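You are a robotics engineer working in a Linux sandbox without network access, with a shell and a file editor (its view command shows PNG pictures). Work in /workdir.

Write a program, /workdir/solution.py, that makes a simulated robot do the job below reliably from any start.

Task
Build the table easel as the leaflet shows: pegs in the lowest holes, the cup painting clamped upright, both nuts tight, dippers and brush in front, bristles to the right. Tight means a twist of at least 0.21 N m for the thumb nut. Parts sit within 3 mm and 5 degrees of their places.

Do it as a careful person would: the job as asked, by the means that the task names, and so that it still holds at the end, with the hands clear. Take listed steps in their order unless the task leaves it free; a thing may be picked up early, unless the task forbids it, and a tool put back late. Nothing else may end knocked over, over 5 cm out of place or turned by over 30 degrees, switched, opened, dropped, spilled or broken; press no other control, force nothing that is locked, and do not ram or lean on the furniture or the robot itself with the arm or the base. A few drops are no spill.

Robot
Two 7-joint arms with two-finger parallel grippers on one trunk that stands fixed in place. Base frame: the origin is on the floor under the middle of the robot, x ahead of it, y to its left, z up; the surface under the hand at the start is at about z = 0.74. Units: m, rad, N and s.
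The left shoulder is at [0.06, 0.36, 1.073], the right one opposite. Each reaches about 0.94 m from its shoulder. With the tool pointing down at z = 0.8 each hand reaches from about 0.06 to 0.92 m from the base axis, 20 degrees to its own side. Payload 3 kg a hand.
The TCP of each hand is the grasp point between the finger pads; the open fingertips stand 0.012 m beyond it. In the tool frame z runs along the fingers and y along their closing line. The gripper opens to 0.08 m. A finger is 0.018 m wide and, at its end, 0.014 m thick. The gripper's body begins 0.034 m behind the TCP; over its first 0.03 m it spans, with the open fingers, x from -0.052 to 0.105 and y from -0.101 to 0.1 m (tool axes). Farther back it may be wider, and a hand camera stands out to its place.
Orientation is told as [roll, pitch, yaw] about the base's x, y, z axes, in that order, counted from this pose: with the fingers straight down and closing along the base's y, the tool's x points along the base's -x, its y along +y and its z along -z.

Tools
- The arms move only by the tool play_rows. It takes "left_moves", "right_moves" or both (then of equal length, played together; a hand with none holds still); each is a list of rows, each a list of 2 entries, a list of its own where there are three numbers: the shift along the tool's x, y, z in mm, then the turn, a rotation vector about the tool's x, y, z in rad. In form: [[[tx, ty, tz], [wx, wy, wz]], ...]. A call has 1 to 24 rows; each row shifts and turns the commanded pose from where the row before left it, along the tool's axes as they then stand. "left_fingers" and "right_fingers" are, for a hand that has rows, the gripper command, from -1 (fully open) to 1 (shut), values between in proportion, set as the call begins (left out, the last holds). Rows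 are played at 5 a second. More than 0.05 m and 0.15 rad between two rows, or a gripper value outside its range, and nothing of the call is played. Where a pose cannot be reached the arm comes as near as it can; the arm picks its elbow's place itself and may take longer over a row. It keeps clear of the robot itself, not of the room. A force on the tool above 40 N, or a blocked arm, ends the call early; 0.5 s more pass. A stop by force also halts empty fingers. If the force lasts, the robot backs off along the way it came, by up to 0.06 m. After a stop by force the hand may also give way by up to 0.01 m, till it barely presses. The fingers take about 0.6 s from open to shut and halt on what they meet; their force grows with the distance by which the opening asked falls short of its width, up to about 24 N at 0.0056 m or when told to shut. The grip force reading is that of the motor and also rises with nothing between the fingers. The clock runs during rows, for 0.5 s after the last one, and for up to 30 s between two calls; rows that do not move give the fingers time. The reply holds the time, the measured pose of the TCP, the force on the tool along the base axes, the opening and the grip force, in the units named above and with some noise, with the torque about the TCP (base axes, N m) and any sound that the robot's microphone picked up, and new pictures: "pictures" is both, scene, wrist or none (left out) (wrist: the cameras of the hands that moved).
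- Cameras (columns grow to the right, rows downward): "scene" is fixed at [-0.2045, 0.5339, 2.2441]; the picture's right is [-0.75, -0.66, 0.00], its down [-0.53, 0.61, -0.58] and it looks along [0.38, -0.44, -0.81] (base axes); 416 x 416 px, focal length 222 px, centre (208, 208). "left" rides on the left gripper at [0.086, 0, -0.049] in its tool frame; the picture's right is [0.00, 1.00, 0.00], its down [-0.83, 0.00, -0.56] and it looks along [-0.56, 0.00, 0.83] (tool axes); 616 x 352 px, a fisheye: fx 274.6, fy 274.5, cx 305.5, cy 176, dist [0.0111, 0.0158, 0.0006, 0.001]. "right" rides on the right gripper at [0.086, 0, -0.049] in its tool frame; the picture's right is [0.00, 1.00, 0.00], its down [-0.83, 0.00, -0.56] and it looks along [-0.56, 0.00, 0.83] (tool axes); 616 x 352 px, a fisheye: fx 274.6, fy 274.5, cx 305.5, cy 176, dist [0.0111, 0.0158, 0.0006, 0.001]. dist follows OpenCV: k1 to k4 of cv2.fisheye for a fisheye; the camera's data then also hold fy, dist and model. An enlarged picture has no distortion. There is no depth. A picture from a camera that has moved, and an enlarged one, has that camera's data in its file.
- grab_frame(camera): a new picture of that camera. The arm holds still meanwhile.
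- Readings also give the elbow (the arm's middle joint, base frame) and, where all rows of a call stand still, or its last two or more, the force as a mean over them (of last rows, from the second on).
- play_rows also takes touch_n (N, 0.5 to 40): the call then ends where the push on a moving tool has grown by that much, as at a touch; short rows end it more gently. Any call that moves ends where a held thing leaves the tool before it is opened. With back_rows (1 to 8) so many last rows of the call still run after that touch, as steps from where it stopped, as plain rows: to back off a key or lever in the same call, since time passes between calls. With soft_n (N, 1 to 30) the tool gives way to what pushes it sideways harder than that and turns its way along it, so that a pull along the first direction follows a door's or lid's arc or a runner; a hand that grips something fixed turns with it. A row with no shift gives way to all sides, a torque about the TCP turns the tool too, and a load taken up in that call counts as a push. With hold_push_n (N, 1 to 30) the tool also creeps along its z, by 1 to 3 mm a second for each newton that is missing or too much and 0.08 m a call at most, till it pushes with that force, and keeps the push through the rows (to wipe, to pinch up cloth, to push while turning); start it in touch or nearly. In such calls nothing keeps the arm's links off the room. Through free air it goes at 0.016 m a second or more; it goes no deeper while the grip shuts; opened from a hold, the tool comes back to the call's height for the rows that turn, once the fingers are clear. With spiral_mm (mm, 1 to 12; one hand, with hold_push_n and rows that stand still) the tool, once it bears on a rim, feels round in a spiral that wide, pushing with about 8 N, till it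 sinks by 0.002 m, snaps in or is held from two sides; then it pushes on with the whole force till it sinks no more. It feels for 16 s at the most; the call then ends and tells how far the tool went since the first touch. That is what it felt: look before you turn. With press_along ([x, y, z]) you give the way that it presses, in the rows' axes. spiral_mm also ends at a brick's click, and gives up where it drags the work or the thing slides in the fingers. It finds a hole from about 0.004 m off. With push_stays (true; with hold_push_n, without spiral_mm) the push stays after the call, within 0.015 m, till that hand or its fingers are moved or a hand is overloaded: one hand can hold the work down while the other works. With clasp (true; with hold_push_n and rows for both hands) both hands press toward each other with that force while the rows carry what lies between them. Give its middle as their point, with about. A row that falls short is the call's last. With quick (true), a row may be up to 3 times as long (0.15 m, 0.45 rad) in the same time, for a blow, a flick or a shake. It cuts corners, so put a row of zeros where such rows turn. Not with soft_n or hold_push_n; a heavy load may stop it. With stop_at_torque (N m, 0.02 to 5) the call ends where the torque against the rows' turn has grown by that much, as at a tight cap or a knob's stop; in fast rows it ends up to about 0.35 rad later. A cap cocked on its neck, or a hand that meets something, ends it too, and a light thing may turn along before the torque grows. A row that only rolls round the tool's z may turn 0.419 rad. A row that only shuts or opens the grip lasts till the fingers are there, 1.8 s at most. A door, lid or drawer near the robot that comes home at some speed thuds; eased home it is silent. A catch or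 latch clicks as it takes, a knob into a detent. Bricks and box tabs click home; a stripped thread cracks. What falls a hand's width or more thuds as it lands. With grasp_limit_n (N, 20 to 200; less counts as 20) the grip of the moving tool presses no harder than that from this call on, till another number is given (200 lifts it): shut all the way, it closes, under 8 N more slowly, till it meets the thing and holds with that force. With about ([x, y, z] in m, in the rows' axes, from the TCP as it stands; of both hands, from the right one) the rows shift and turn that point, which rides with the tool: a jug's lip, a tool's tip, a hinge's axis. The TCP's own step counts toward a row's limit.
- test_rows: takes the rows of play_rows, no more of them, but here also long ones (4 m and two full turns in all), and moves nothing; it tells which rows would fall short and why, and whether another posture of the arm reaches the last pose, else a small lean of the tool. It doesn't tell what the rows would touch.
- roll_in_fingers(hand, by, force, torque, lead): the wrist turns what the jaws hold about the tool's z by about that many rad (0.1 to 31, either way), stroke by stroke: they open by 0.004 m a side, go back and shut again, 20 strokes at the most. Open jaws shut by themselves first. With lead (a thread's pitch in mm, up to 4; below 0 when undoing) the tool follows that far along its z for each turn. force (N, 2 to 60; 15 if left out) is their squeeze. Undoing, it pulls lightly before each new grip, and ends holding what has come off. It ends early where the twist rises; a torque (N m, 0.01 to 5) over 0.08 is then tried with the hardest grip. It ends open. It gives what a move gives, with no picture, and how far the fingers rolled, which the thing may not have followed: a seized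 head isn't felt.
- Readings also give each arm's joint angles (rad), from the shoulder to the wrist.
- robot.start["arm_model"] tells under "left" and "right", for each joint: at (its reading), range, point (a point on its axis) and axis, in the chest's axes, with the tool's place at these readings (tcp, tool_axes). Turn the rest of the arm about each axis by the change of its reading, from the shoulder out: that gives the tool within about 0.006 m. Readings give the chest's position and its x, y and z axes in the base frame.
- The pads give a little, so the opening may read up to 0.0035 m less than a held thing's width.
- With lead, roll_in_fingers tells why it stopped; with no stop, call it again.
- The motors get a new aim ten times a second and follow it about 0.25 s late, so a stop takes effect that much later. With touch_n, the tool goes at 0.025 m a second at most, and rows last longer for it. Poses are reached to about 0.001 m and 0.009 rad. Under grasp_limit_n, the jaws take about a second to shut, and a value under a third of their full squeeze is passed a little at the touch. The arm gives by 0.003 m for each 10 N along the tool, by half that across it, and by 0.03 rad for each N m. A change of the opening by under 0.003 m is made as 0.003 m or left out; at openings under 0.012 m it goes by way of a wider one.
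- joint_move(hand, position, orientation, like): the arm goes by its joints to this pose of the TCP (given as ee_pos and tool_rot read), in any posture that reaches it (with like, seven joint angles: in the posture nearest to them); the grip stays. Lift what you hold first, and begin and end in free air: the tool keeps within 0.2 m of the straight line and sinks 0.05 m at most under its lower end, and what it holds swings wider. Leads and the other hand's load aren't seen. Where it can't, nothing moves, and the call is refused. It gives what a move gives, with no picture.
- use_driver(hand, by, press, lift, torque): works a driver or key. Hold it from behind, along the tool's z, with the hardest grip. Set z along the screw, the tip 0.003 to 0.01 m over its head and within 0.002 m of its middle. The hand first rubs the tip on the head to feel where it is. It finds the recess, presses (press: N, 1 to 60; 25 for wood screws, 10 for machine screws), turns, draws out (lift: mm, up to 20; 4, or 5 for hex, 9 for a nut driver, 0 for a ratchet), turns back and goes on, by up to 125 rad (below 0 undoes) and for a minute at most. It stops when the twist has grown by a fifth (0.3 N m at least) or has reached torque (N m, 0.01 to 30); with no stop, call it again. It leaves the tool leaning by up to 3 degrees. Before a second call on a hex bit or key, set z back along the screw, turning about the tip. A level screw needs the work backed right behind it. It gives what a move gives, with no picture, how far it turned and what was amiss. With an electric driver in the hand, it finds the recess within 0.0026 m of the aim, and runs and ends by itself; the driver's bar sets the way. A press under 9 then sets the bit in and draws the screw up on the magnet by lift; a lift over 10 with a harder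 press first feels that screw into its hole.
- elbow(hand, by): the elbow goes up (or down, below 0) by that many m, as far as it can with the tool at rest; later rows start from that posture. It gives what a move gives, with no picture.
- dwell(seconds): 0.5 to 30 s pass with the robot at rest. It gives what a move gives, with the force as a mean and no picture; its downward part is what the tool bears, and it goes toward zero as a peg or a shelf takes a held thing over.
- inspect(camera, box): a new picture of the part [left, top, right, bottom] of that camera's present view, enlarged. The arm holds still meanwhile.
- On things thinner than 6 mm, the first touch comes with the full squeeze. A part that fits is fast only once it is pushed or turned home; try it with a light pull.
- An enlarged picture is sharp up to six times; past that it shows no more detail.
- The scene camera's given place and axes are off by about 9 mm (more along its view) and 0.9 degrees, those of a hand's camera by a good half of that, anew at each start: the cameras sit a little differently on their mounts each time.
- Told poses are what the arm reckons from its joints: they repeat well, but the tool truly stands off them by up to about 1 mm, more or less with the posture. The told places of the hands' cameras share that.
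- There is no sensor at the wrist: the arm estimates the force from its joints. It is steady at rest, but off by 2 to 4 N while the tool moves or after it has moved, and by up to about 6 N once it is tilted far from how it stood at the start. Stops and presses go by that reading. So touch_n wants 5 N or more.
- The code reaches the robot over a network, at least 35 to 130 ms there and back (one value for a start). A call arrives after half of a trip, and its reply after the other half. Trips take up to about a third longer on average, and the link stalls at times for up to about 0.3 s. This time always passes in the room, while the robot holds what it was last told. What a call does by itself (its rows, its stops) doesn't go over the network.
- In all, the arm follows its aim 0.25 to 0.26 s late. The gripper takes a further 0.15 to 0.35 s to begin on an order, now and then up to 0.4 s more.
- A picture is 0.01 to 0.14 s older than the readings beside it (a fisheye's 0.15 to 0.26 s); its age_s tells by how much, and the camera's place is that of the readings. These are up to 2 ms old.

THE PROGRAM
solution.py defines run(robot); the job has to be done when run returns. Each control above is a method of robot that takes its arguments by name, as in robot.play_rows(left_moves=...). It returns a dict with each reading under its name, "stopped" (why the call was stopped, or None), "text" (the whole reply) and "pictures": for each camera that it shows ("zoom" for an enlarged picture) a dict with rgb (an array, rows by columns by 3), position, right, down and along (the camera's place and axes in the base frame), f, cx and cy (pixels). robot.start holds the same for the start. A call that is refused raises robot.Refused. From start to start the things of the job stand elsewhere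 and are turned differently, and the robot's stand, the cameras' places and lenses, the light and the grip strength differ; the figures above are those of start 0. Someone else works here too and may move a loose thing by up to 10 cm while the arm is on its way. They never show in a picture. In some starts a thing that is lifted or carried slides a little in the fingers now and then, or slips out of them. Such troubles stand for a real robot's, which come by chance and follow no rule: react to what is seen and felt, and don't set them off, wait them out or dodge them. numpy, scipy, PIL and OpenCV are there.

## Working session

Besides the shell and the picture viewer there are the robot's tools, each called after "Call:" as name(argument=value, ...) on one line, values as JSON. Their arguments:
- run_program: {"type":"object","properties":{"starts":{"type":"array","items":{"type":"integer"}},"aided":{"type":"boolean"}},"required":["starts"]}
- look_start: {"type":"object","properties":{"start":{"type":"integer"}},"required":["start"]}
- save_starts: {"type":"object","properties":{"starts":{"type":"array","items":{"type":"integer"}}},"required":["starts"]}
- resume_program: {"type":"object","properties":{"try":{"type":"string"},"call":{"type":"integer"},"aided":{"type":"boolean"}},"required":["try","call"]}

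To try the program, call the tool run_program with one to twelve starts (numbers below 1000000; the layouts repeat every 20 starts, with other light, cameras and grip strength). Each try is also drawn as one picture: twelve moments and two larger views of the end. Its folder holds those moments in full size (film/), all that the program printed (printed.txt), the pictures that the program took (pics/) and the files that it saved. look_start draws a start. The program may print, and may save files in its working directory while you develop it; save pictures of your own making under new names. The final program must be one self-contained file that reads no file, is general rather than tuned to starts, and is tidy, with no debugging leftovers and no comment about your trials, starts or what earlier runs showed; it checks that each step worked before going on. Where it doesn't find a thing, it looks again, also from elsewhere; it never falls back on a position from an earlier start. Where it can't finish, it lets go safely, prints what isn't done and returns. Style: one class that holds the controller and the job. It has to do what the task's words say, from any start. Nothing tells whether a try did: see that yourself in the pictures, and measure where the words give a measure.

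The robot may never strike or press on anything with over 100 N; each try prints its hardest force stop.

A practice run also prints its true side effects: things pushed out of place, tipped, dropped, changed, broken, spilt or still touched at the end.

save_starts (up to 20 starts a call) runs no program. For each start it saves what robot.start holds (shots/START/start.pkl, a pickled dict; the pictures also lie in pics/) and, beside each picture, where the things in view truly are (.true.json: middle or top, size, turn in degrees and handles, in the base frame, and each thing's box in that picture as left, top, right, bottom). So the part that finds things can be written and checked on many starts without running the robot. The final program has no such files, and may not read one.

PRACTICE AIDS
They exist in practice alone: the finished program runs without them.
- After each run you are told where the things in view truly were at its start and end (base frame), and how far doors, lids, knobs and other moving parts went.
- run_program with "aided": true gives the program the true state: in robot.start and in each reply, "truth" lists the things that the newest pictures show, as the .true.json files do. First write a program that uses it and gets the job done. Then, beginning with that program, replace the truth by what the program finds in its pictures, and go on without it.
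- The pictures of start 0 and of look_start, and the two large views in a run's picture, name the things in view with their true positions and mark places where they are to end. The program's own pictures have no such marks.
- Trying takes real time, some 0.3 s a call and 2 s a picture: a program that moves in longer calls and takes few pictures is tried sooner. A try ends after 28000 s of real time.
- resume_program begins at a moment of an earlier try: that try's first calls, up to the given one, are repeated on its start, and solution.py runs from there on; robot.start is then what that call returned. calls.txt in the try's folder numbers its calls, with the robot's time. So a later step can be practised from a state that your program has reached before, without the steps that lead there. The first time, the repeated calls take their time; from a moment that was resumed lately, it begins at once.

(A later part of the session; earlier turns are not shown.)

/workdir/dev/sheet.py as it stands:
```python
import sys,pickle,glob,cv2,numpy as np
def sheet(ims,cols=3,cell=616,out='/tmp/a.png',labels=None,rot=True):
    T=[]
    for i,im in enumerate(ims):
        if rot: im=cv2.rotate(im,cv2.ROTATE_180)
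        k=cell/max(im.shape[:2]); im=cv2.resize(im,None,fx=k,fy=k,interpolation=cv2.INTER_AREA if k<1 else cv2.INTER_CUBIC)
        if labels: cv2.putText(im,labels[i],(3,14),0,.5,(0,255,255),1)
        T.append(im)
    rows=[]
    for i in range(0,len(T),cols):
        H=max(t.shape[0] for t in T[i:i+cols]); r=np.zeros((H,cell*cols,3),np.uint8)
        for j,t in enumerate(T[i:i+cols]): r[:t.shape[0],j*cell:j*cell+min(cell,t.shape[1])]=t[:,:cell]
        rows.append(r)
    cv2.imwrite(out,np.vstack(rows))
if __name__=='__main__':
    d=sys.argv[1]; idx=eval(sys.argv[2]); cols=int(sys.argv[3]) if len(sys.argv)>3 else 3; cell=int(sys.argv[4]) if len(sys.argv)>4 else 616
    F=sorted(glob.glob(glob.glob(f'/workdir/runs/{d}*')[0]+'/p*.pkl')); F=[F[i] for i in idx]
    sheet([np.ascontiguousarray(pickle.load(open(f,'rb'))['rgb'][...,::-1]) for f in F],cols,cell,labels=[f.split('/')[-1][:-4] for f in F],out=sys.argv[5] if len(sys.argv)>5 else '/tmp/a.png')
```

View /tmp/a.png

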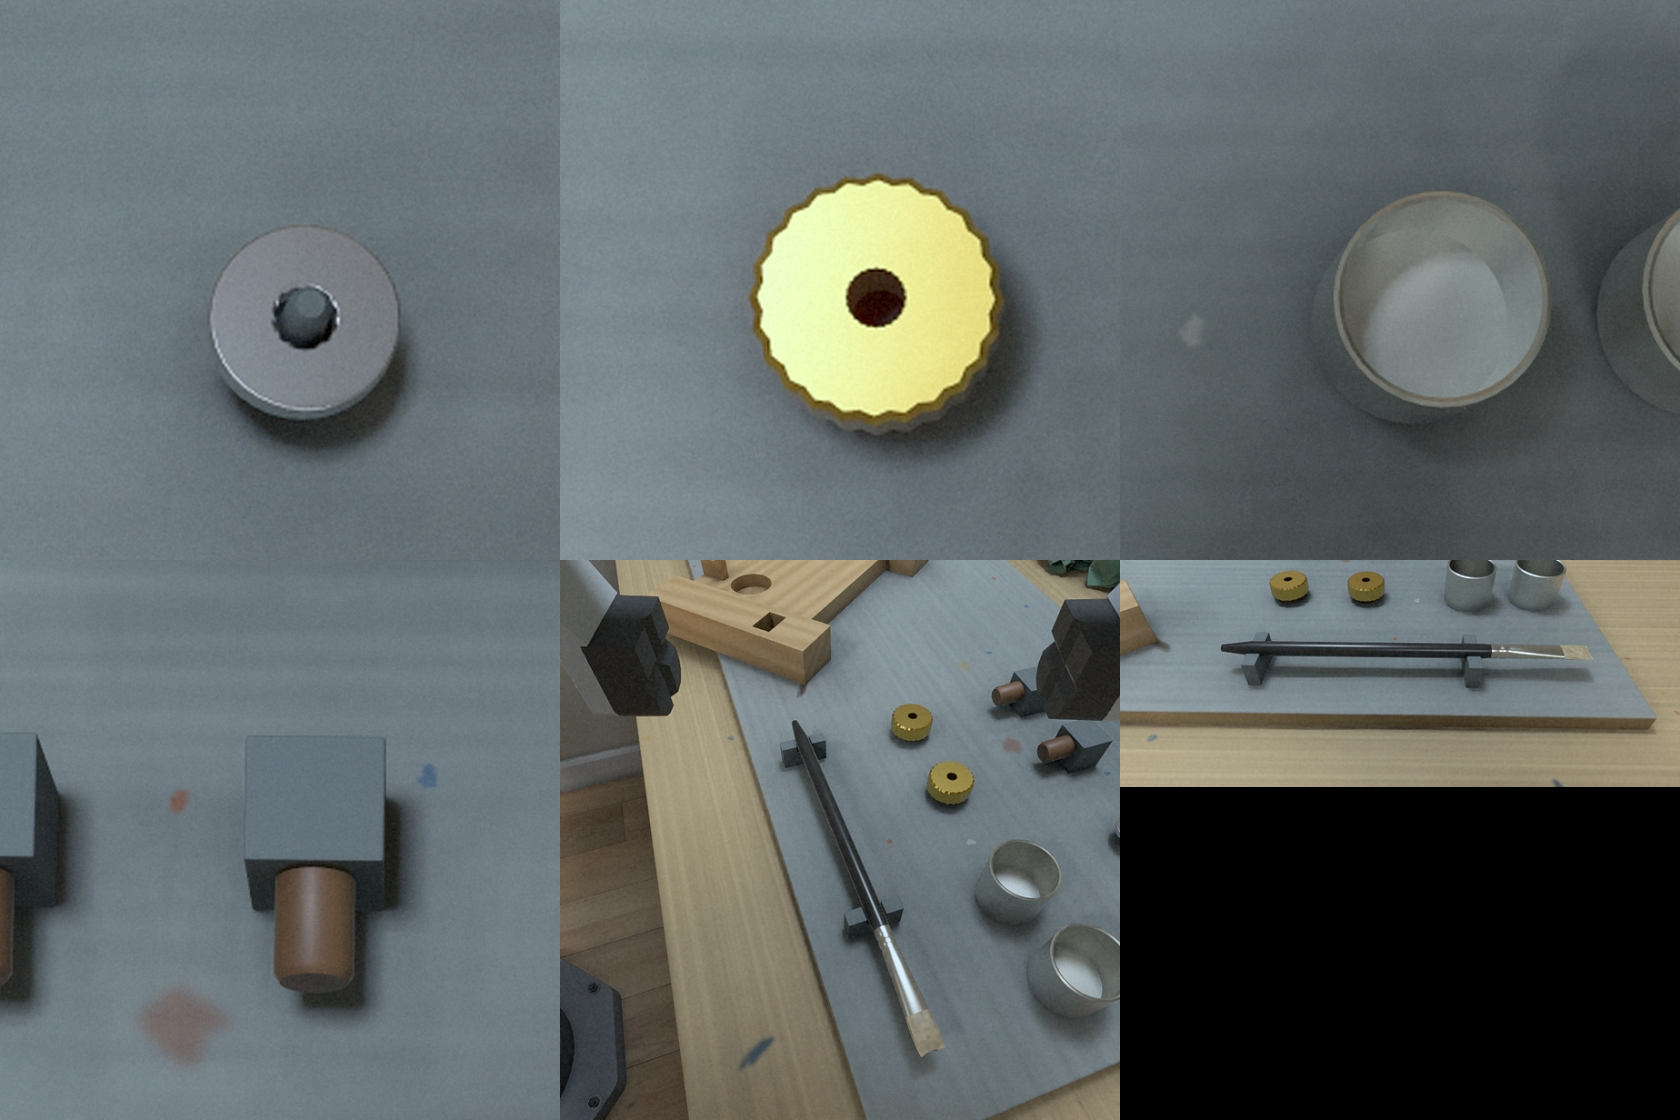

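```bash
cd /workdir; ls; ls dev src runs; cat dev/xlib.py; cat dev/mk.sh; cat dev/off.py
```

```text
dev
pics
runs
shots
solution.py
src
start0
dev:
e1.py
e2.py
e3.py
meas.py
mk.sh
off.py
sheet.py
xlib.py

runs:
002_start1
003_start0
004_start0
005_start0
006_start3

src:
10_geometry.py
20_parts.py
30_vision.py
import numpy as np, cv2, json, os, pickle, time
from scipy.spatial.transform import Rotation as Rot
R0=np.diag([-1.,1,-1])
def RR(rpy): return Rot.from_euler('xyz',rpy).as_matrix()@R0
def ori(yaw=0,pitch=0,roll=0):
    "deg; pitch>0: fingers lean forward (away from camera side)"
    return RR(np.radians([roll,-pitch,yaw]))
class X:
    def __init__(s,robot):
        s.r=robot; s.s=dict(robot.start); s.log=[]; s.n=0
    def up(s,r):
        s.s.update({k:v for k,v in r.items() if k!='pictures'})
        for l in r['text'].split('\n'):
            if not any(l.startswith(k) for k in ('left_','right_','time_s','chest','left joints','right joints')) and 'times; it has' not in l: print('   >>',l)
        if r.get('stopped'): print('   STOP',r['stopped'])
        return r
    def pose(s,h): return np.array(s.s[h+'_ee_pos']),RR(s.s[h+'_tool_rot'])
    def show(s,h,tag=''):
        print(tag,h,'t',s.s['time_s'],'p',s.s[h+'_ee_pos'],'r',s.s[h+'_tool_rot'],'F',s.s[h+'_contact_force'],'T',s.s[h+'_ft_torque'],'w',s.s[h+'_width'],s.s[h+'_grasp_force'],'q',s.s[h+'_joint angles'])
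    def go(s,h,p=None,R=None,step=0.04,grip=None,**kw):
        p0,Ra=s.pose(h)
        p=p0 if p is None else np.array(p,float); R=Ra if R is None else R
        w=Rot.from_matrix(Ra.T@R).as_rotvec()
        n=int(max(np.linalg.norm(p-p0)/step,np.linalg.norm(w)/0.13))+1
        rows=[];Rc=Ra
        for i in range(n):
            rows.append([(Rc.T@(p-p0)/n*1000).tolist(),(w/n).tolist()])
            Rc=Rc@Rot.from_rotvec(w/n).as_matrix()
        if grip is not None: kw[h+'_fingers']=grip
        for i in range(0,n,24):
            r=s.up(s.r.play_rows(**{h+'_moves':rows[i:i+24]},**kw))
            if r['stopped']: break
        return r
    def grip(s,h,g,**kw):
        return s.up(s.r.play_rows(**{h+'_moves':[[[0,0,0],[0,0,0]]],h+'_fingers':g},**kw))
    def keep(s,h,p,tag):
        p=dict(p); p['tag']=tag; p['hand']=h; p['tcp'],p['R']=s.pose(h); p['width']=s.s[h+'_width']
        p['state']={k:v for k,v in s.s.items() if k not in('pictures','text','arm_model')}
        pickle.dump(p,open(f'p{s.n:03d}_{tag}.pkl','wb')); s.n+=1
        return p
    def frame(s,h,tag):
        r=s.up(s.r.grab_frame(camera=h)); s.last=r['pictures'][h]
        return s.keep(h,r['pictures'][h],tag)
    def zoom(s,h,box,tag):
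        r=s.up(s.r.inspect(camera=h,box=[int(b) for b in box]))
        p=r['pictures']['zoom']; p['box']=box
        return s.keep(h,p,tag)
    def pix(s,h,P):
        p,R=s.pose(h); q=R.T@(np.array(P)-p)-np.array([.086,0,-.049])
        c=np.array([q[1],q@[-.8275,0,-.5615],q@[-.5615,0,.8275]])
        r=np.hypot(c[0],c[1]); th=np.arctan2(r,c[2]); td=th*(1+.0111*th**2+.0158*th**4)
        return np.array([305.5,176])+274.6*td*c[:2]/max(r,1e-9),np.linalg.norm(c)
    def zoomat(s,h,P,size,tag):
        u,d=s.pix(h,P); k=max(274.6*size/d/2,30)
        return s.zoom(h,[max(0,u[0]-k),max(0,u[1]-k),min(616,u[0]+k),min(352,u[1]+k)],tag)
    def lookat(s,h,P,dist,R):
        along=R@np.array([-.5615,0,.8275])
        return s.go(h,np.array(P)-dist*along-R@np.array([.086,0,-.049]),R)
    def things(s,name):
        t=s.s['truth']; t=t['things'] if isinstance(t,dict) and 'things' in t else t
        return [a for a in t if name in a['name']]
#!/bin/bash
cat /workdir/dev/xlib.py /workdir/dev/$1 > /workdir/solution.py
"""offline helpers on top of the source parts"""
import glob,pickle,sys,json
for f in sorted(glob.glob('/workdir/src/[123]*.py')): exec(compile(open(f).read(),f,'exec'))
sys.path.insert(0,'/workdir/dev')
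from sheet import sheet
np.set_printoptions(precision=2,suppress=True,linewidth=200)
K6=np.array([1,1,1,1000,1000,1000])
def mkview(p,fix=np.eye(4)):
    told=frame(np.array(p['position'])*1000,Rotation.from_matrix(np.c_[p['right'],p['down'],p['along']]).as_matrix())
    tool=frame(p['tcp']*1000,p['R']);w=p['width']*500
    im=cv2.GaussianBlur(np.sqrt(p['rgb'].astype(np.float32)/255),(0,0),.7)
    return Record(image=im,rgb=p['rgb'],told=told,camera=told@fix,f=p['f'],centre=np.array([p['cx'],p['cy']])-.5,dist=p.get('dist'),tool=tool,grain=0.015,raw=p,
        hand=(tool,np.array([box(-16,16,s*(w-6),s*(w+32),-40,18) for s in(-1,1)])))
def loadv(run,i,fix=np.eye(4)):
    return mkview(pickle.load(open(glob.glob(f'/workdir/runs/{run}*/p{i:03d}_*.pkl')[0],'rb')),fix)
def draw(v,items,k=2,crop=False,cover=()):
    im=cv2.resize(np.ascontiguousarray(((v.rgb[...,::-1]/255)**.75*255).astype(np.uint8)),None,fx=k,fy=k,interpolation=cv2.INTER_CUBIC);A=[]
    for m,T in items:
        u,n,_=outline(m,T,v,cover)
        if not len(u): continue
        s,o=edge_profile(v,u,n,5);s=widened(s,o,.8)[0][:,10];A.append(u)
        for a,b in zip(u,s): cv2.circle(im,tuple(np.round((a+.5)*k-.5).astype(int)),1,(0,255,0) if b>.4 else (0,0,255),-1)
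    if crop and A:
        A=np.vstack(A)*k;lo=np.maximum(A.min(0)-40,0).astype(int);hi=(A.max(0)+40).astype(int);im=im[lo[1]:hi[1],lo[0]:hi[0]]
    return np.ascontiguousarray(im)
def show(T): return f"{T[:3,3]} {Rotation.from_matrix(T[:3,:3]).as_euler('xyz',degrees=True)}"
```

```bash
cd /workdir; cat src/10_geometry.py; cat src/20_parts.py; cat src/30_vision.py; cat dev/sheet.py; cat dev/meas.py
```

```text
import itertools
import time
from types import SimpleNamespace as Record

import cv2
import numpy as np
from scipy.ndimage import maximum_filter1d
from scipy.optimize import least_squares
from scipy.spatial.transform import Rotation

X, Y, Z = np.eye(3)


# ---------------------------------------------------------------- poses (4 x 4, mm)

def frame(position=(0, 0, 0), turn=(0, 0, 0)):
    """A pose from a position and a rotation vector or matrix."""
    pose = np.eye(4)
    pose[:3, :3] = turn if np.ndim(turn) == 2 else Rotation.from_rotvec(turn).as_matrix()
    pose[:3, 3] = position
    return pose


def shift(x=0.0, y=0.0, z=0.0):
    return frame((x, y, z))


def spin(axis, degrees):
    return frame(turn=axis * np.radians(degrees))


def nudge(six):
    return frame(six[:3], six[3:])


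def as_six(pose):
    return np.r_[pose[:3, 3], Rotation.from_matrix(pose[:3, :3]).as_rotvec()]


def inverse(pose):
    return frame(-pose[:3, :3].T @ pose[:3, 3], pose[:3, :3].T)


def carry(pose, points):
    return np.asarray(points, float) @ pose[:3, :3].T + pose[:3, 3]


def moved(pose, by):
    """The pose shifted along the base axes."""
    return frame(by) @ pose


def unit(vectors):
    return vectors / (np.linalg.norm(vectors, axis=-1, keepdims=True) + 1e-12)


def heading(pose):
    """Yaw in degrees, read from the pose's y axis."""
    return np.degrees(np.arctan2(-pose[0, 1], pose[1, 1]))


def angle(a, b):
    return np.degrees(np.arccos(np.clip(unit(a) @ unit(b), -1, 1)))


def wrapped(degrees):
    return (degrees + 180) % 360 - 180


def spread(mm, degrees):
    """Standard deviations of a pose along and about its own axes."""
    return np.r_[np.broadcast_to(mm, 3), np.radians(np.broadcast_to(degrees, 3))]


# ---------------------------------------------------------------- shapes

def box(x0, x1, y0, y1, z0, z1):
    return np.sort(np.array([[x0, y0, z0], [x1, y1, z1]], float), axis=0)


def corners(block):
    return np.array(list(itertools.product(*block.T)))


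def within(points, blocks):
    blocks = np.reshape(blocks, (-1, 2, 3))
    return ((points[:, None] > blocks[:, 0]) & (points[:, None] < blocks[:, 1])).all(2).any(1)


def hidden(points, eye, blocks):
    """Which points have one of the blocks between them and the eye."""
    ray = eye - points
    ray = np.where(np.abs(ray) < 1e-9, 1e-9, ray)[:, None]
    a, b = (blocks[:, 0] + 0.1 - points[:, None]) / ray, (blocks[:, 1] - 0.1 - points[:, None]) / ray
    enter, leave = np.minimum(a, b).max(2), np.maximum(a, b).min(2)
    return ((leave > np.maximum(enter, 0)) & (enter < 1)).any(1)


def line(start, end, step, normals=((0, 0, 0), (0, 0, 0))):
    """Edge samples: rows of point, tangent and the normals of the two faces that meet there."""
    start, end = np.array(start, float), np.array(end, float)
    count = max(2, int(np.linalg.norm(end - start) / step))
    points = np.linspace(start, end, count + 2)[1:-1]
    return np.stack(np.broadcast_arrays(points, unit(end - start), *np.array(normals, float)), 1)


def ring(centre, radius, face, wall=False, count=40):
    """Samples of a circle that is seen from the side `face`; with `wall` also from outside."""
    face = np.array(face, float)
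    turn = np.linspace(0, 2 * np.pi, count, endpoint=False)[:, None]
    out = np.cos(turn) * np.roll(face, 1) + np.sin(turn) * np.roll(face, 2)
    return np.stack(np.broadcast_arrays(centre + radius * out, np.cross(face, out), face,
                                        out if wall else face), 1)


def block_edges(blocks, cuts=(), step=2.5):
    """Samples of the creases of a body made of blocks with blocks cut out of it."""
    samples = []
    for block, axis, i, j in itertools.product([*blocks, *cuts], range(3), (0, 1), (0, 1)):
        ends = block.copy()
        ends[:, (axis + 1) % 3], ends[:, (axis + 2) % 3] = block[i, (axis + 1) % 3], block[j, (axis + 2) % 3]
        samples.append(line(*ends, step))
    samples = np.vstack(samples)
    filled = 0
    for a, b in itertools.product((-0.05, 0.05), repeat=2):
        probe = samples[:, 0] + a * np.roll(samples[:, 1], 1, 1) + b * np.roll(samples[:, 1], 2, 1)
        filled = filled + (within(probe, blocks) & ~within(probe, cuts))
    return samples[filled % 2 == 1]


def shape(blocks, edges, rods=(), opaque=None):
    """blocks: room taken; edges: samples; rods: (start, end, radius), seen by their outlines;
    opaque: the blocks that hide the shape's own edges."""
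    blocks = np.reshape(blocks, (-1, 2, 3))
    bounds = np.array([blocks[:, 0].min(0), blocks[:, 1].max(0)])
    return Record(blocks=blocks, edges=np.vstack(edges), rods=list(rods), bounds=bounds,
                  opaque=blocks if opaque is None else np.reshape(opaque, (-1, 2, 3)))


def seen_edges(model, eye):
    """Points and tangents of the model's edges that can be seen from the eye (model axes)."""
    edges = model.edges
    facing = np.einsum('nij,nj->ni', edges[:, 2:], unit(eye - edges[:, 0]))
    edges = [edges[(facing.max(1) > 0.05) | ~edges[:, 2].any(1)]]
    for start, end, radius in model.rods:
        along = unit(np.subtract(end, start))
        towards = eye - start - along * ((eye - start) @ along)
        near = min(radius / np.linalg.norm(towards), 1)
        for side in (-1, 1):
            out = radius * (unit(towards) * near + side * np.cross(along, unit(towards)) * np.sqrt(1 - near ** 2))
            edges.append(line(start + out, end + out, max(0.7, np.linalg.norm(np.subtract(end, start)) / 40)))
    edges = np.vstack(edges)
    edges = edges[~hidden(edges[:, 0], eye, model.opaque)]
    return edges[:, 0], edges[:, 1]
def make_foot():
    blocks = [box(-80, 80, 80, 120, 0, 30), box(-80, 80, -80, -120, 0, 30), box(-80, 50, -80, 80, 0, 18),
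              box(-79, -55, 68, 76, 18, 39), box(-79, -55, -49, -41, 18, 39)]
    cuts = [box(26.75, 43.25, side * 87.75, side * 112.25, 4, 30) for side in (1, -1)]
    cuts += [box(-72.3, -61.7, y - 4, y + 4, 34, 39) for y in (72, -45)]
    return shape(blocks, [block_edges(blocks, cuts)] + [ring((-30, y, 18), 18.9, Z) for y in (40, -40)])


FOOT = make_foot()
# ---------------------------------------------------------------- pictures

def project(view, points):
    """Pixels of points given in the camera's axes."""
    if view.dist is None:
        flat = points[..., :2] / np.maximum(points[..., 2:], 1e-3)
    else:
        radius = np.linalg.norm(points[..., :2], axis=-1, keepdims=True) + 1e-9
        off_axis = np.arctan2(radius, points[..., 2:])
        flat = points[..., :2] / radius * off_axis * np.polyval([*view.dist[::-1], 1], off_axis ** 2)
    return flat * view.f + view.centre


def in_picture(view, pixels, border=3):
    return ((pixels > border) & (pixels < np.array(view.image.shape[1::-1]) - 1 - border)).all(-1)


def sample(image, pixels):
    pixels = pixels.astype(np.float32)
    return cv2.remap(image, pixels[..., 0], pixels[..., 1], cv2.INTER_LINEAR, borderMode=cv2.BORDER_REPLICATE)


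def outline(model, pose, view, cover):
    """The model's edges in a view: pixels, normals, and how far a change of pose moves each.
    cover: (pose, blocks) of what may stand in front."""
    eye = view.camera[:3, 3]
    points, tangents = seen_edges(model, carry(inverse(pose), eye))
    to_camera = inverse(view.camera) @ pose
    free = in_picture(view, project(view, carry(to_camera, points))) & (carry(to_camera, points)[:, 2] > 10)
    for place, blocks in [view.hand, *cover]:
        free &= ~hidden(carry(inverse(place) @ pose, points), carry(inverse(place), eye), blocks)
    points, tangents = points[free], tangents[free]
    pixels = project(view, carry(to_camera, points))

    def flow(motion):
        return (project(view, carry(to_camera, points + 1e-3 * motion)) - pixels) / 1e-3

    normals = unit(flow(tangents))[:, ::-1] * (1, -1)
    motions = [X, Y, Z] + [np.cross(axis, points) for axis in (X, Y, Z)]
    return pixels, normals, np.stack([(flow(motion) * normals).sum(1) for motion in motions], 1)


def edge_profile(view, pixels, normals, reach):
    """Edge strength (0 to 1) at the crests along each normal, in half pixels from -reach to reach,
    and the exact offset of each crest."""
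    steps = np.arange(-2 * reach - 2, 2 * reach + 3) / 2
    across = pixels[:, None] + normals[:, None] * steps[:, None]
    colour = np.mean([sample(view.image, across + k * (normals[:, None, ::-1] * (1, -1))) for k in (-2, -1, 0, 1, 2)], 0)
    slope = np.linalg.norm(colour[:, 2:] - colour[:, :-2], axis=2)
    before, here, after = slope[:, :-2], slope[:, 1:-1], slope[:, 2:]
    crest = (here >= before) & (here > after) & (here > 0.45 * maximum_filter1d(here, 11, axis=1))
    offset = steps[2:-2] + 0.25 * (before - after) / np.minimum(before - 2 * here + after, -1e-6)
    return np.where(crest, here ** 2 / (here ** 2 + view.grain ** 2), 0), offset


def widened(strength, offset, width):
    """For each place along the normals: the support of the best crest nearby, and where that lies."""
    count = strength.shape[1]
    support, target = np.zeros_like(strength), np.zeros_like(strength)
    for k in range(-min(int(5 * width), count - 1), min(int(5 * width), count - 1) + 1):
        to, source = slice(max(0, -k), count - max(0, k)), slice(max(0, k), count - max(0, -k))
        value = strength[:, source] * np.exp(-0.5 * (k / 2 / width) ** 2)
        better = value > support[:, to]
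        support[:, to][better], target[:, to][better] = value[better], offset[:, source][better]
    return support, target


def fit(model, guess, views, doubt, cover=(), search=True):
    """Lay the model on the edges in the views. guess and doubt (see spread) are the prior.
    Gives the pose, the share of its edges that were found, their count, and the pose's information."""
    rng = np.random.default_rng(0)
    state, prior = np.zeros(6), np.diag(1 / doubt ** 2)
    result = Record(pose=guess, score=0.0, count=0, information=prior)
    for stage in range(0 if search else 2, 5):
        parts = [(view, *outline(model, guess @ nudge(state), view, cover)) for view in views]
        parts = [part for part in parts if len(part[1])]
        if sum(len(part[1]) for part in parts) < 12:
            return result
        if stage < 2:
            thin = max(1, sum(len(part[1]) for part in parts) // 300)
            parts = [(view, *(column[::thin] for column in rest)) for view, *rest in parts]
        gain = np.vstack([part[3] for part in parts])
        scatter = np.percentile(np.linalg.norm(gain * doubt, axis=1), 80)
        reach = int(np.clip((2.5, 0.8, 0, 0, 0)[stage] * scatter, 5, 90))
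        strength, offset = map(np.vstack, zip(*(edge_profile(*part[:3], reach) for part in parts)))
        rows = np.arange(len(gain))

        def look_up(tables, changes):
            place = np.rint(2 * (changes @ gain.T + reach)).astype(int)
            inside = (place >= 0) & (place <= 4 * reach)
            return [table[rows, np.clip(place, 0, 4 * reach)] * inside for table in tables]

        def merit(support, changes):
            return look_up([support], changes)[0].mean(1) - 0.004 * (((state + changes) / doubt) ** 2).sum(1)

        changes, widths = np.zeros((1, 6)), [1.5, 1.0] if stage == 2 else [0.8]
        if stage < 2:
            widths = np.geomspace(max(1.5, reach / 10), 1.0, 4)
            changes = np.vstack([changes, rng.normal(size=(4000, 6)) * doubt * (1.1, 0.35)[stage]])
        for width, keep in zip(widths, (150, 60, 20, 8)):
            support, target = widened(strength, offset, width)
            changes = changes[np.argsort(-merit(support, changes))[:keep]]
            for _ in range(3):
                weight, aim = look_up([support, target], changes)
                weight = weight / width ** 2
                information = np.einsum('hn,ni,nj->hij', weight, gain, gain, optimize=True) + prior
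                changes = np.linalg.solve(information, ((weight * aim) @ gain - prior @ state)[..., None])[..., 0]
        best = np.argmax(merit(support, changes))
        state = state + changes[best]
    found = look_up([support], changes)[0][best]
    return Record(pose=guess @ nudge(state), score=found.mean(), count=len(found), information=information[best])
import sys,pickle,glob,cv2,numpy as np
def sheet(ims,cols=3,cell=616,out='/tmp/a.png',labels=None,rot=True):
    T=[]
    for i,im in enumerate(ims):
        if rot: im=cv2.rotate(im,cv2.ROTATE_180)
        k=cell/max(im.shape[:2]); im=cv2.resize(im,None,fx=k,fy=k,interpolation=cv2.INTER_AREA if k<1 else cv2.INTER_CUBIC)
        if labels: cv2.putText(im,labels[i],(3,14),0,.5,(0,255,255),1)
        T.append(im)
    rows=[]
    for i in range(0,len(T),cols):
        H=max(t.shape[0] for t in T[i:i+cols]); r=np.zeros((H,cell*cols,3),np.uint8)
        for j,t in enumerate(T[i:i+cols]): r[:t.shape[0],j*cell:j*cell+min(cell,t.shape[1])]=t[:,:cell]
        rows.append(r)
    cv2.imwrite(out,np.vstack(rows))
if __name__=='__main__':
    d=sys.argv[1]; idx=eval(sys.argv[2]); cols=int(sys.argv[3]) if len(sys.argv)>3 else 3; cell=int(sys.argv[4]) if len(sys.argv)>4 else 616
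    F=sorted(glob.glob(glob.glob(f'/workdir/runs/{d}*')[0]+'/p*.pkl')); F=[F[i] for i in idx]
    sheet([np.ascontiguousarray(pickle.load(open(f,'rb'))['rgb'][...,::-1]) for f in F],cols,cell,labels=[f.split('/')[-1][:-4] for f in F],out=sys.argv[5] if len(sys.argv)>5 else '/tmp/a.png')
"""Offline measuring tool: parametric edge fit (dims, object pose, camera fix, per-view errors)."""
import pickle,glob,numpy as np,cv2,itertools
from types import SimpleNamespace as NS
from scipy.spatial.transform import Rotation as Rot
np.set_printoptions(precision=2,suppress=True,linewidth=200)
def T6(v):
    T=np.eye(4);T[:3,:3]=Rot.from_rotvec(v[3:]).as_matrix();T[:3,3]=v[:3];return T
def load(run,i):
    f=glob.glob(f'/workdir/runs/{run}*/p{i:03d}_*.pkl')[0]; p=pickle.load(open(f,'rb'))
    C=np.eye(4);U,_,V=np.linalg.svd(np.c_[p['right'],p['down'],p['along']]);C[:3,:3]=U@V;C[:3,3]=np.array(p['position'])*1000
    Tt=np.eye(4);Tt[:3,:3]=p['R'];Tt[:3,3]=p['tcp']*1000
    return NS(img=cv2.GaussianBlur(p['rgb'].astype(np.float32),(0,0),.7),rgb=p['rgb'],told=C,f=p['f'],cx=p['cx'],cy=p['cy'],dist=p.get('dist'),tool=Tt,raw=p,i=i)
def proj(v,Pc):
    if v.dist is None: return Pc[:,:2]/Pc[:,2:]*v.f+[v.cx,v.cy]
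    r=np.hypot(Pc[:,0],Pc[:,1])+1e-9;t=np.arctan2(r,Pc[:,2]);k=v.dist
    return Pc[:,:2]*((t*(1+k[0]*t**2+k[1]*t**4+k[2]*t**6+k[3]*t**8))/r)[:,None]*v.f+[v.cx,v.cy]
def ap(T,P): return P@T[:3,:3].T+T[:3,3]
def inside(P,B): return ((P[:,None]>B[None,:,0])&(P[:,None]<B[None,:,1])).all(2).any(1) if len(B) else np.zeros(len(P),bool)
def box(x0,x1,y0,y1,z0,z1): return np.array([[min(x0,x1),min(y0,y1),min(z0,z1)],[max(x0,x1),max(y0,y1),max(z0,z1)]],float)
def edges(m,counts=None):
    P=[];D=[];cn=[];k=0
    for b in m['pos']+m.get('neg',[]):
        for a in range(3):
            u,w=(a+1)%3,(a+2)%3
            for i,j in itertools.product((0,1),(0,1)):
                n=counts[k] if counts else max(2,int((b[1,a]-b[0,a])/m.get('step',2.5)));k+=1;cn.append(n)
                p=np.zeros((n,3));p[:,a]=b[0,a]+(b[1,a]-b[0,a])*(np.arange(n)+1)/(n+1);p[:,u]=b[i,u];p[:,w]=b[j,w]
                P.append(p);D.append(np.tile(np.eye(3)[a],(n,1)))
    nb=sum(cn)
    for c,r,a,*arc in m.get('circ',[]):
        t=np.linspace(0,2*np.pi,48,endpoint=False);e1,e2=np.eye(3)[(a+1)%3],np.eye(3)[(a+2)%3]
        P.append(np.array(c)+r*(np.outer(np.cos(t),e1)+np.outer(np.sin(t),e2)));D.append(np.outer(-np.sin(t),e1)+np.outer(np.cos(t),e2))
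    for p,q in m.get('lines',[]):
        p,q=np.array(p,float),np.array(q,float);t=np.linspace(.15,.85,10)[:,None];P.append(p+(q-p)*t);D.append(np.tile((q-p)/np.linalg.norm(q-p),(10,1)))
    return np.vstack(P),np.vstack(D),cn,nb
def real(m,P,D,nb):
    pos,neg=np.array(m['pos']),np.array(m.get('neg',[]))
    U=np.roll(D,1,1);W=np.roll(D,2,1);n=0
    for a,b in itertools.product((-.05,.05),(-.05,.05)):
        Q=P+a*U+b*W;n=n+(inside(Q,pos)&~inside(Q,neg)).astype(int)
    ok=(n==1)|(n==3);ok[nb:]=True;return ok
def hidden(P,c,B):
    if not len(B): return np.zeros(len(P),bool)
    d=c-P;d=np.where(abs(d)<1e-9,1e-9,d);t0=(B[None,:,0]+.1-P[:,None])/d[:,None];t1=(B[None,:,1]-.1-P[:,None])/d[:,None]
    lo=np.minimum(t0,t1).max(2);hi=np.maximum(t0,t1).min(2);return ((hi>np.maximum(lo,0))&(lo<1)).any(1)
def sil(m,c):
    P=[np.zeros((0,3))];D=[np.zeros((0,3))]
    for p,r,a,L in m.get('cyl',[]):
        e=np.eye(3)[a];d=c-np.array(p);d=d-e*(d@e);n=np.linalg.norm(d);d=d/n;s=np.cross(e,d)
        for g in(-1,1):
            P.append(np.array(p)+r*(d*r/n+g*s*np.sqrt(1-(r/n)**2))+np.outer(np.linspace(.15,.85,10)*L,e));D.append(np.tile(e,(10,1)))
    return np.vstack(P),np.vstack(D)
def measure(v,u,n,rng):
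    ks=np.arange(-rng-1,rng+1.01,.5);t=np.c_[-n[:,1],n[:,0]];pr=0
    for o in(-2,-1,0,1,2):
        q=(u[:,None]+n[:,None]*ks[None,:,None]+t[:,None]*o).astype(np.float32)
        pr=pr+cv2.remap(v.img,q[...,0],q[...,1],cv2.INTER_CUBIC,borderMode=cv2.BORDER_REPLICATE)/5
    g=np.linalg.norm(pr[:,2:]-pr[:,:-2],axis=2);ks=ks[1:-1]
    pk=(g[:,1:-1]>=g[:,:-2])&(g[:,1:-1]>g[:,2:]);s=np.where(pk,g[:,1:-1]*np.exp(-(ks[1:-1]/rng)**2),0)
    j=s.argmax(1)+1;i=np.arange(len(u));a,b,c=g[i,j-1],g[i,j],g[i,j+1]
    return ks[j]+.25*(a-c)/np.minimum(a-2*b+c,-1e-6),np.where(s.max(1)>0,b,0)
def fingers(v):
    w=v.raw['width']*500;return np.array([box(-16,16,s*(w-6),s*(w+32),-40,18) for s in(-1,1)])
def fit(make,dims,free,T0,views,fix0=np.zeros(6),fixsd=(5,.01),viewsd=(.5,.001),posesd=(30,30,30,.1,.1,.3),rngs=(14,8,5,3,2,2),draw=None,off=.0,inhand=False,dimsd=3,verbose=True):
    names=list(free);nd=len(names);x=np.r_[[dims[k] for k in names],np.zeros(6),fix0,np.zeros(6*len(views))];x0=x.copy()
    sd=np.r_[[dimsd]*nd,posesd,np.repeat(fixsd,3),np.tile(np.repeat(viewsd,3),len(views))]
    m0=make(NS(**dims));P,D,cn,nb=edges(m0)
    def geo(x,k):
        m=make(NS(**{**dims,**dict(zip(names,x[:nd]))}));v=views[k]
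        C=v.told@T6(x[nd+6:nd+12])@T6(x[nd+12+6*k:nd+18+6*k]);To=(v.tool if inhand else np.eye(4))@T0@T6(x[nd:nd+6]);M=np.linalg.inv(C)@To
        P,D,_,_=edges(m,cn);c=np.linalg.inv(M)[:3,3];Ps,Ds=sil(m,c)
        return m,np.vstack([P,Ps]),np.vstack([D,Ds]),M,c,To
    for it,rng in enumerate(rngs):
        H=np.diag(1/sd**2);g=(x0-x)/sd**2;st=[]
        for k,v in enumerate(views):
            m,P,D,M,c,To=geo(x,k);ok=real(m,P,D,nb)&~hidden(P,c,np.array(m['pos']+m.get('occ',[])))
            if 'keep' in m: ok&=m['keep'](P,c)
            if not inhand:
                Mt=np.linalg.inv(v.tool)@To;ok&=~hidden(ap(Mt,P),ap(Mt,c[None])[0],fingers(v))
            u=proj(v,ap(M,P));t=proj(v,ap(M,P+.1*D))-u;t/=np.linalg.norm(t,axis=1)[:,None];n=np.c_[t[:,1],-t[:,0]]
            ok&=(u>4).all(1)&(u<np.array(v.img.shape[1::-1])-5).all(1)
            u,n=u[ok],n[ok]
            if len(u)==0: st.append((v.i,0));continue
            d,s=measure(v,u+off,n,rng)
            w=np.minimum(s/12,1)**2/(1+(d/(rng/5))**2)/(max(.5,rng/3))**2
            idx=list(range(nd+12))+list(range(nd+12+6*k,nd+18+6*k));J=[]
            for j in idx:
                e=np.zeros(len(x));e[j]=1e-5;_,P2,_,M2,_,_=geo(x+e,k);J.append(((proj(v,ap(M2,P2[ok]))-u)*n).sum(1)/1e-5)
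            J=np.array(J).T;H[np.ix_(idx,idx)]+=J.T@(J*w[:,None]);g[idx]+=J.T@(w*d)
            st.append((v.i,len(d),round(float(np.mean((abs(d)<.7)&(s>4))),2),round(float(np.median(abs(d))),2)))
            if draw is not None and it==len(rngs)-1:
                im=cv2.resize(np.ascontiguousarray(((v.rgb[...,::-1]/255)**.7*255).astype(np.uint8)),None,fx=2,fy=2,interpolation=cv2.INTER_CUBIC)
                for a,b in zip(u+off,(abs(d)<.7)&(s>4)): cv2.circle(im,tuple(np.round(a*2+.5).astype(int)),1,(0,255,0) if b else (0,0,255),-1)
                draw.append(im)
        x=x+np.linalg.solve(H,g)
    sg=np.sqrt(np.diag(np.linalg.inv(H)));T=T0@T6(x[nd:nd+6]);K=[1,1,1,1000,1000,1000]
    if verbose:
        print(st);print('  '.join(f'{k}={a:.2f}±{b:.2f}' for k,a,b in zip(names,x,sg)))
        print('pose',T[:3,3],Rot.from_matrix(T[:3,:3]).as_euler('xyz',degrees=True),'fix',x[nd+6:nd+12]*K,'±',sg[nd+6:nd+12]*K)
        if verbose>1: print(x[nd+12:].reshape(-1,6)*K)
    return {**dims,**dict(zip(names,x[:nd]))},T,x[nd+6:nd+12]
def P0(x,y,z,yaw): return T6(np.array([x,y,z,0,0,np.radians(yaw)]))
def backproj(v,u,z,fix=np.zeros(6),rot=True):
    u=np.array(u,float)
    if rot: u=np.array(v.img.shape[1::-1])-1-u
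    C=v.told@T6(fix);d=C[:3,:3]@np.r_[(u-[v.cx,v.cy])/v.f,1];return C[:3,3]+d*(z-C[2,3])/d[2]
def foot(d):
    pos=[box(-80,80,s*d.ri,s*120,0,d.rh) for s in(-1,1)]+[box(-80,d.pb,-d.ri,d.ri,0,d.ph)]
    neg=[box(d.mx-d.ma,d.mx+d.ma,s*d.my-d.mb,s*d.my+d.mb,4,d.rh) for s in(-1,1)]
    for y in(d.c1,d.c2):
        pos.append(box(d.cx-d.ca,d.cx+d.ca,y-d.cb,y+d.cb,d.ph,d.ch)); neg.append(box(d.cx-d.na,d.cx+d.na,y-d.cb,y+d.cb,d.nh,d.ch))
    return dict(pos=pos,neg=neg,circ=[((d.dx,s*d.dy,d.ph),d.dr,2) for s in(-1,1)])
FD=dict(ri=80,rh=30,pb=50,ph=18,mx=35,ma=8.3,my=100,mb=12.3,c1=72,c2=-45,cx=-67,ca=12,cb=4,ch=39,na=5.3,nh=34,dx=-30,dy=40,dr=19)
```

View /workdir/start0/pics/000_scene.png

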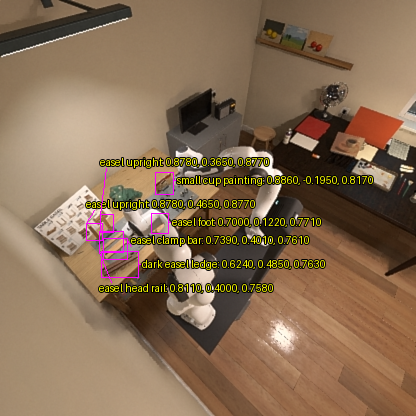

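```bash
cd /workdir; ls pics shots/0 shots/0/pics runs/006_start3 runs/005_start0; cat shots/3/pics/000_scene.true.json | head -c 6000; nproc; free -g
```

```text
pics:

runs/005_start0:
calls.txt
film
film.png
p000_f0.pkl
p001_foot.pkl
p002_foot.pkl
p003_foot.pkl
p004_foot.pkl
p005_foot.pkl
p006_foot.pkl
p007_foot.pkl
p008_foot.pkl
p009_finger.pkl
p010_finger.pkl
p011_small.pkl
p012_peg.pkl
p013_washer.pkl
p014_nut.pkl
p015_dipper.pkl
p016_paint.pkl
p017_small.pkl
p018_peg.pkl
p019_washer.pkl
p020_nut.pkl
p021_dipper.pkl
p022_paint.pkl
p023_small.pkl
p024_peg.pkl
p025_washer.pkl
p026_nut.pkl
p027_dipper.pkl
p028_paint.pkl
p029_small.pkl
p030_peg.pkl
p031_washer.pkl
p032_nut.pkl
p033_dipper.pkl
p034_paint.pkl
p035_brush.pkl
p036_brush.pkl
p037_brush.pkl
p038_ledge.pkl
p039_bars.pkl
p040_ledge.pkl
p041_bars.pkl
p042_ledge.pkl
p043_bars.pkl
p044_ledge.pkl
p045_bars.pkl
p046_upr.pkl
p047_upr.pkl
p048_upr.pkl
p049_upr.pkl
p050_upr.pkl
p051_upr.pkl
pics
printed.txt
solution.py

runs/006_start3:
calls.txt
film
film.png
p000_settle.pkl
p001_settle.pkl
p002_settle.pkl
p003_foot.pkl
p004_foot.pkl
p005_foot.pkl
p006_foot.pkl
p007_foot.pkl
p008_foot.pkl
p009_foot.pkl
p010_foot.pkl
p011_foot.pkl
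p012_foot.pkl
p013_foot.pkl
p014_foot.pkl
p015_finger.pkl
p016_finger.pkl
p017_finger.pkl
p018_foot.pkl
p019_foot.pkl
p020_foot.pkl
p021_foot.pkl
p022_foot.pkl
p023_foot.pkl
p024_foot.pkl
p025_foot.pkl
p026_foot.pkl
p027_foot.pkl
p028_foot.pkl
p029_foot.pkl
p030_finger.pkl
p031_finger.pkl
p032_finger.pkl
pics
printed.txt
solution.py

shots/0:
pics
start.pkl

shots/0/pics:
000_left.json
000_left.png
000_left.true.json
000_right.json
000_right.png
000_right.true.json
000_scene.json
000_scene.png
000_scene.true.json
{"time_s": 0.0, "things": [{"name": "easel foot", "centre": [0.693, -0.003, 0.771], "size": [0.24, 0.16, 0.039], "yaw": 88.0, "tilt": 0, "foot_top_z": [0.752, 0.791], "box": [143, 202, 173, 227]}, {"name": "easel upright", "centre": [0.889, 0.367, 0.877], "size": [0.024, 0.016, 0.243], "yaw": -91.0, "tilt": 0, "foot_top_z": [0.756, 0.999], "box": [87, 209, 102, 229]}, {"name": "ledge peg", "centre": [0.808, -0.192, 0.768], "size": [0.014, 0.014, 0.038], "yaw": -91.0, "tilt": 93, "foot_top_z": [0.76, 0.775]}, {"name": "thick washer", "centre": [0.806, -0.322, 0.763], "size": [0.022, 0.022, 0.003], "yaw": -91.0, "tilt": 0, "foot_top_z": [0.762, 0.765]}, {"name": "small steel dipper", "centre": [0.721, -0.321, 0.767], "size": [0.036, 0.036, 0.03], "yaw": -91.0, "tilt": 0, "foot_top_z": [0.752, 0.782]}, {"name": "easel upright", "centre": [0.887, 0.267, 0.877], "size": [0.024, 0.016, 0.243], "yaw": -91.0, "tilt": 0, "foot_top_z": [0.756, 0.999], "box": [101, 202, 114, 222]}, {"name": "ledge peg", "centre": [0.807, -0.252, 0.768], "size": [0.014, 0.014, 0.038], "yaw": -91.0, "tilt": 93, "foot_top_z": [0.76, 0.775]}, {"name": "thick washer", "centre": [0.806, -0.382, 0.763], "size": [0.022, 0.022, 0.003], "yaw": -91.0, "tilt": 0, "foot_top_z": [0.762, 0.765]}, {"name":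 "small steel dipper", "centre": [0.721, -0.381, 0.767], "size": [0.036, 0.036, 0.03], "yaw": -91.0, "tilt": 0, "foot_top_z": [0.752, 0.782]}, {"name": "dark easel ledge", "centre": [0.599, 0.353, 0.76], "size": [0.244, 0.054, 0.022], "yaw": -87.0, "tilt": 15, "foot_top_z": [0.74, 0.779], "box": [105, 256, 116, 267]}, {"name": "small cup painting", "centre": [0.891, -0.293, 0.817], "size": [0.18, 0.004, 0.13], "yaw": -91.0, "tilt": 0, "foot_top_z": [0.752, 0.882], "box": [158, 175, 176, 192]}, {"name": "easel clamp bar", "centre": [0.745, 0.331, 0.761], "size": [0.244, 0.049, 0.018], "yaw": 85.0, "tilt": 0, "foot_top_z": [0.752, 0.77], "box": [97, 231, 120, 250]}, {"name": "easel head rail", "centre": [0.821, 0.303, 0.758], "size": [0.236, 0.024, 0.012], "yaw": -91.0, "tilt": 0, "foot_top_z": [0.752, 0.764], "box": [98, 224, 121, 240]}, {"name": "black study brush", "centre": [0.642, -0.28, 0.768], "size": [0.22, 0.011, 0.009], "yaw": -91.0, "tilt": 0, "foot_top_z": [0.764, 0.773]}, {"name": "thumb nut", "centre": [0.706, -0.18, 0.76], "size": [0.028, 0.028, 0.016], "yaw": 99.0, "tilt": 0, "foot_top_z": [0.752, 0.768]}, {"name": "thumb nut", "centre": [0.708, -0.258, 0.76], "size": [0.028, 0.028, 0.016], "yaw": -137.0, "tilt": 0, "foot_top_z": [0.752, 0.768]}]}2
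               total        used        free      shared  buff/cache   available
Mem:               3           0           3           0           0           3
Swap:              0           0           0
```

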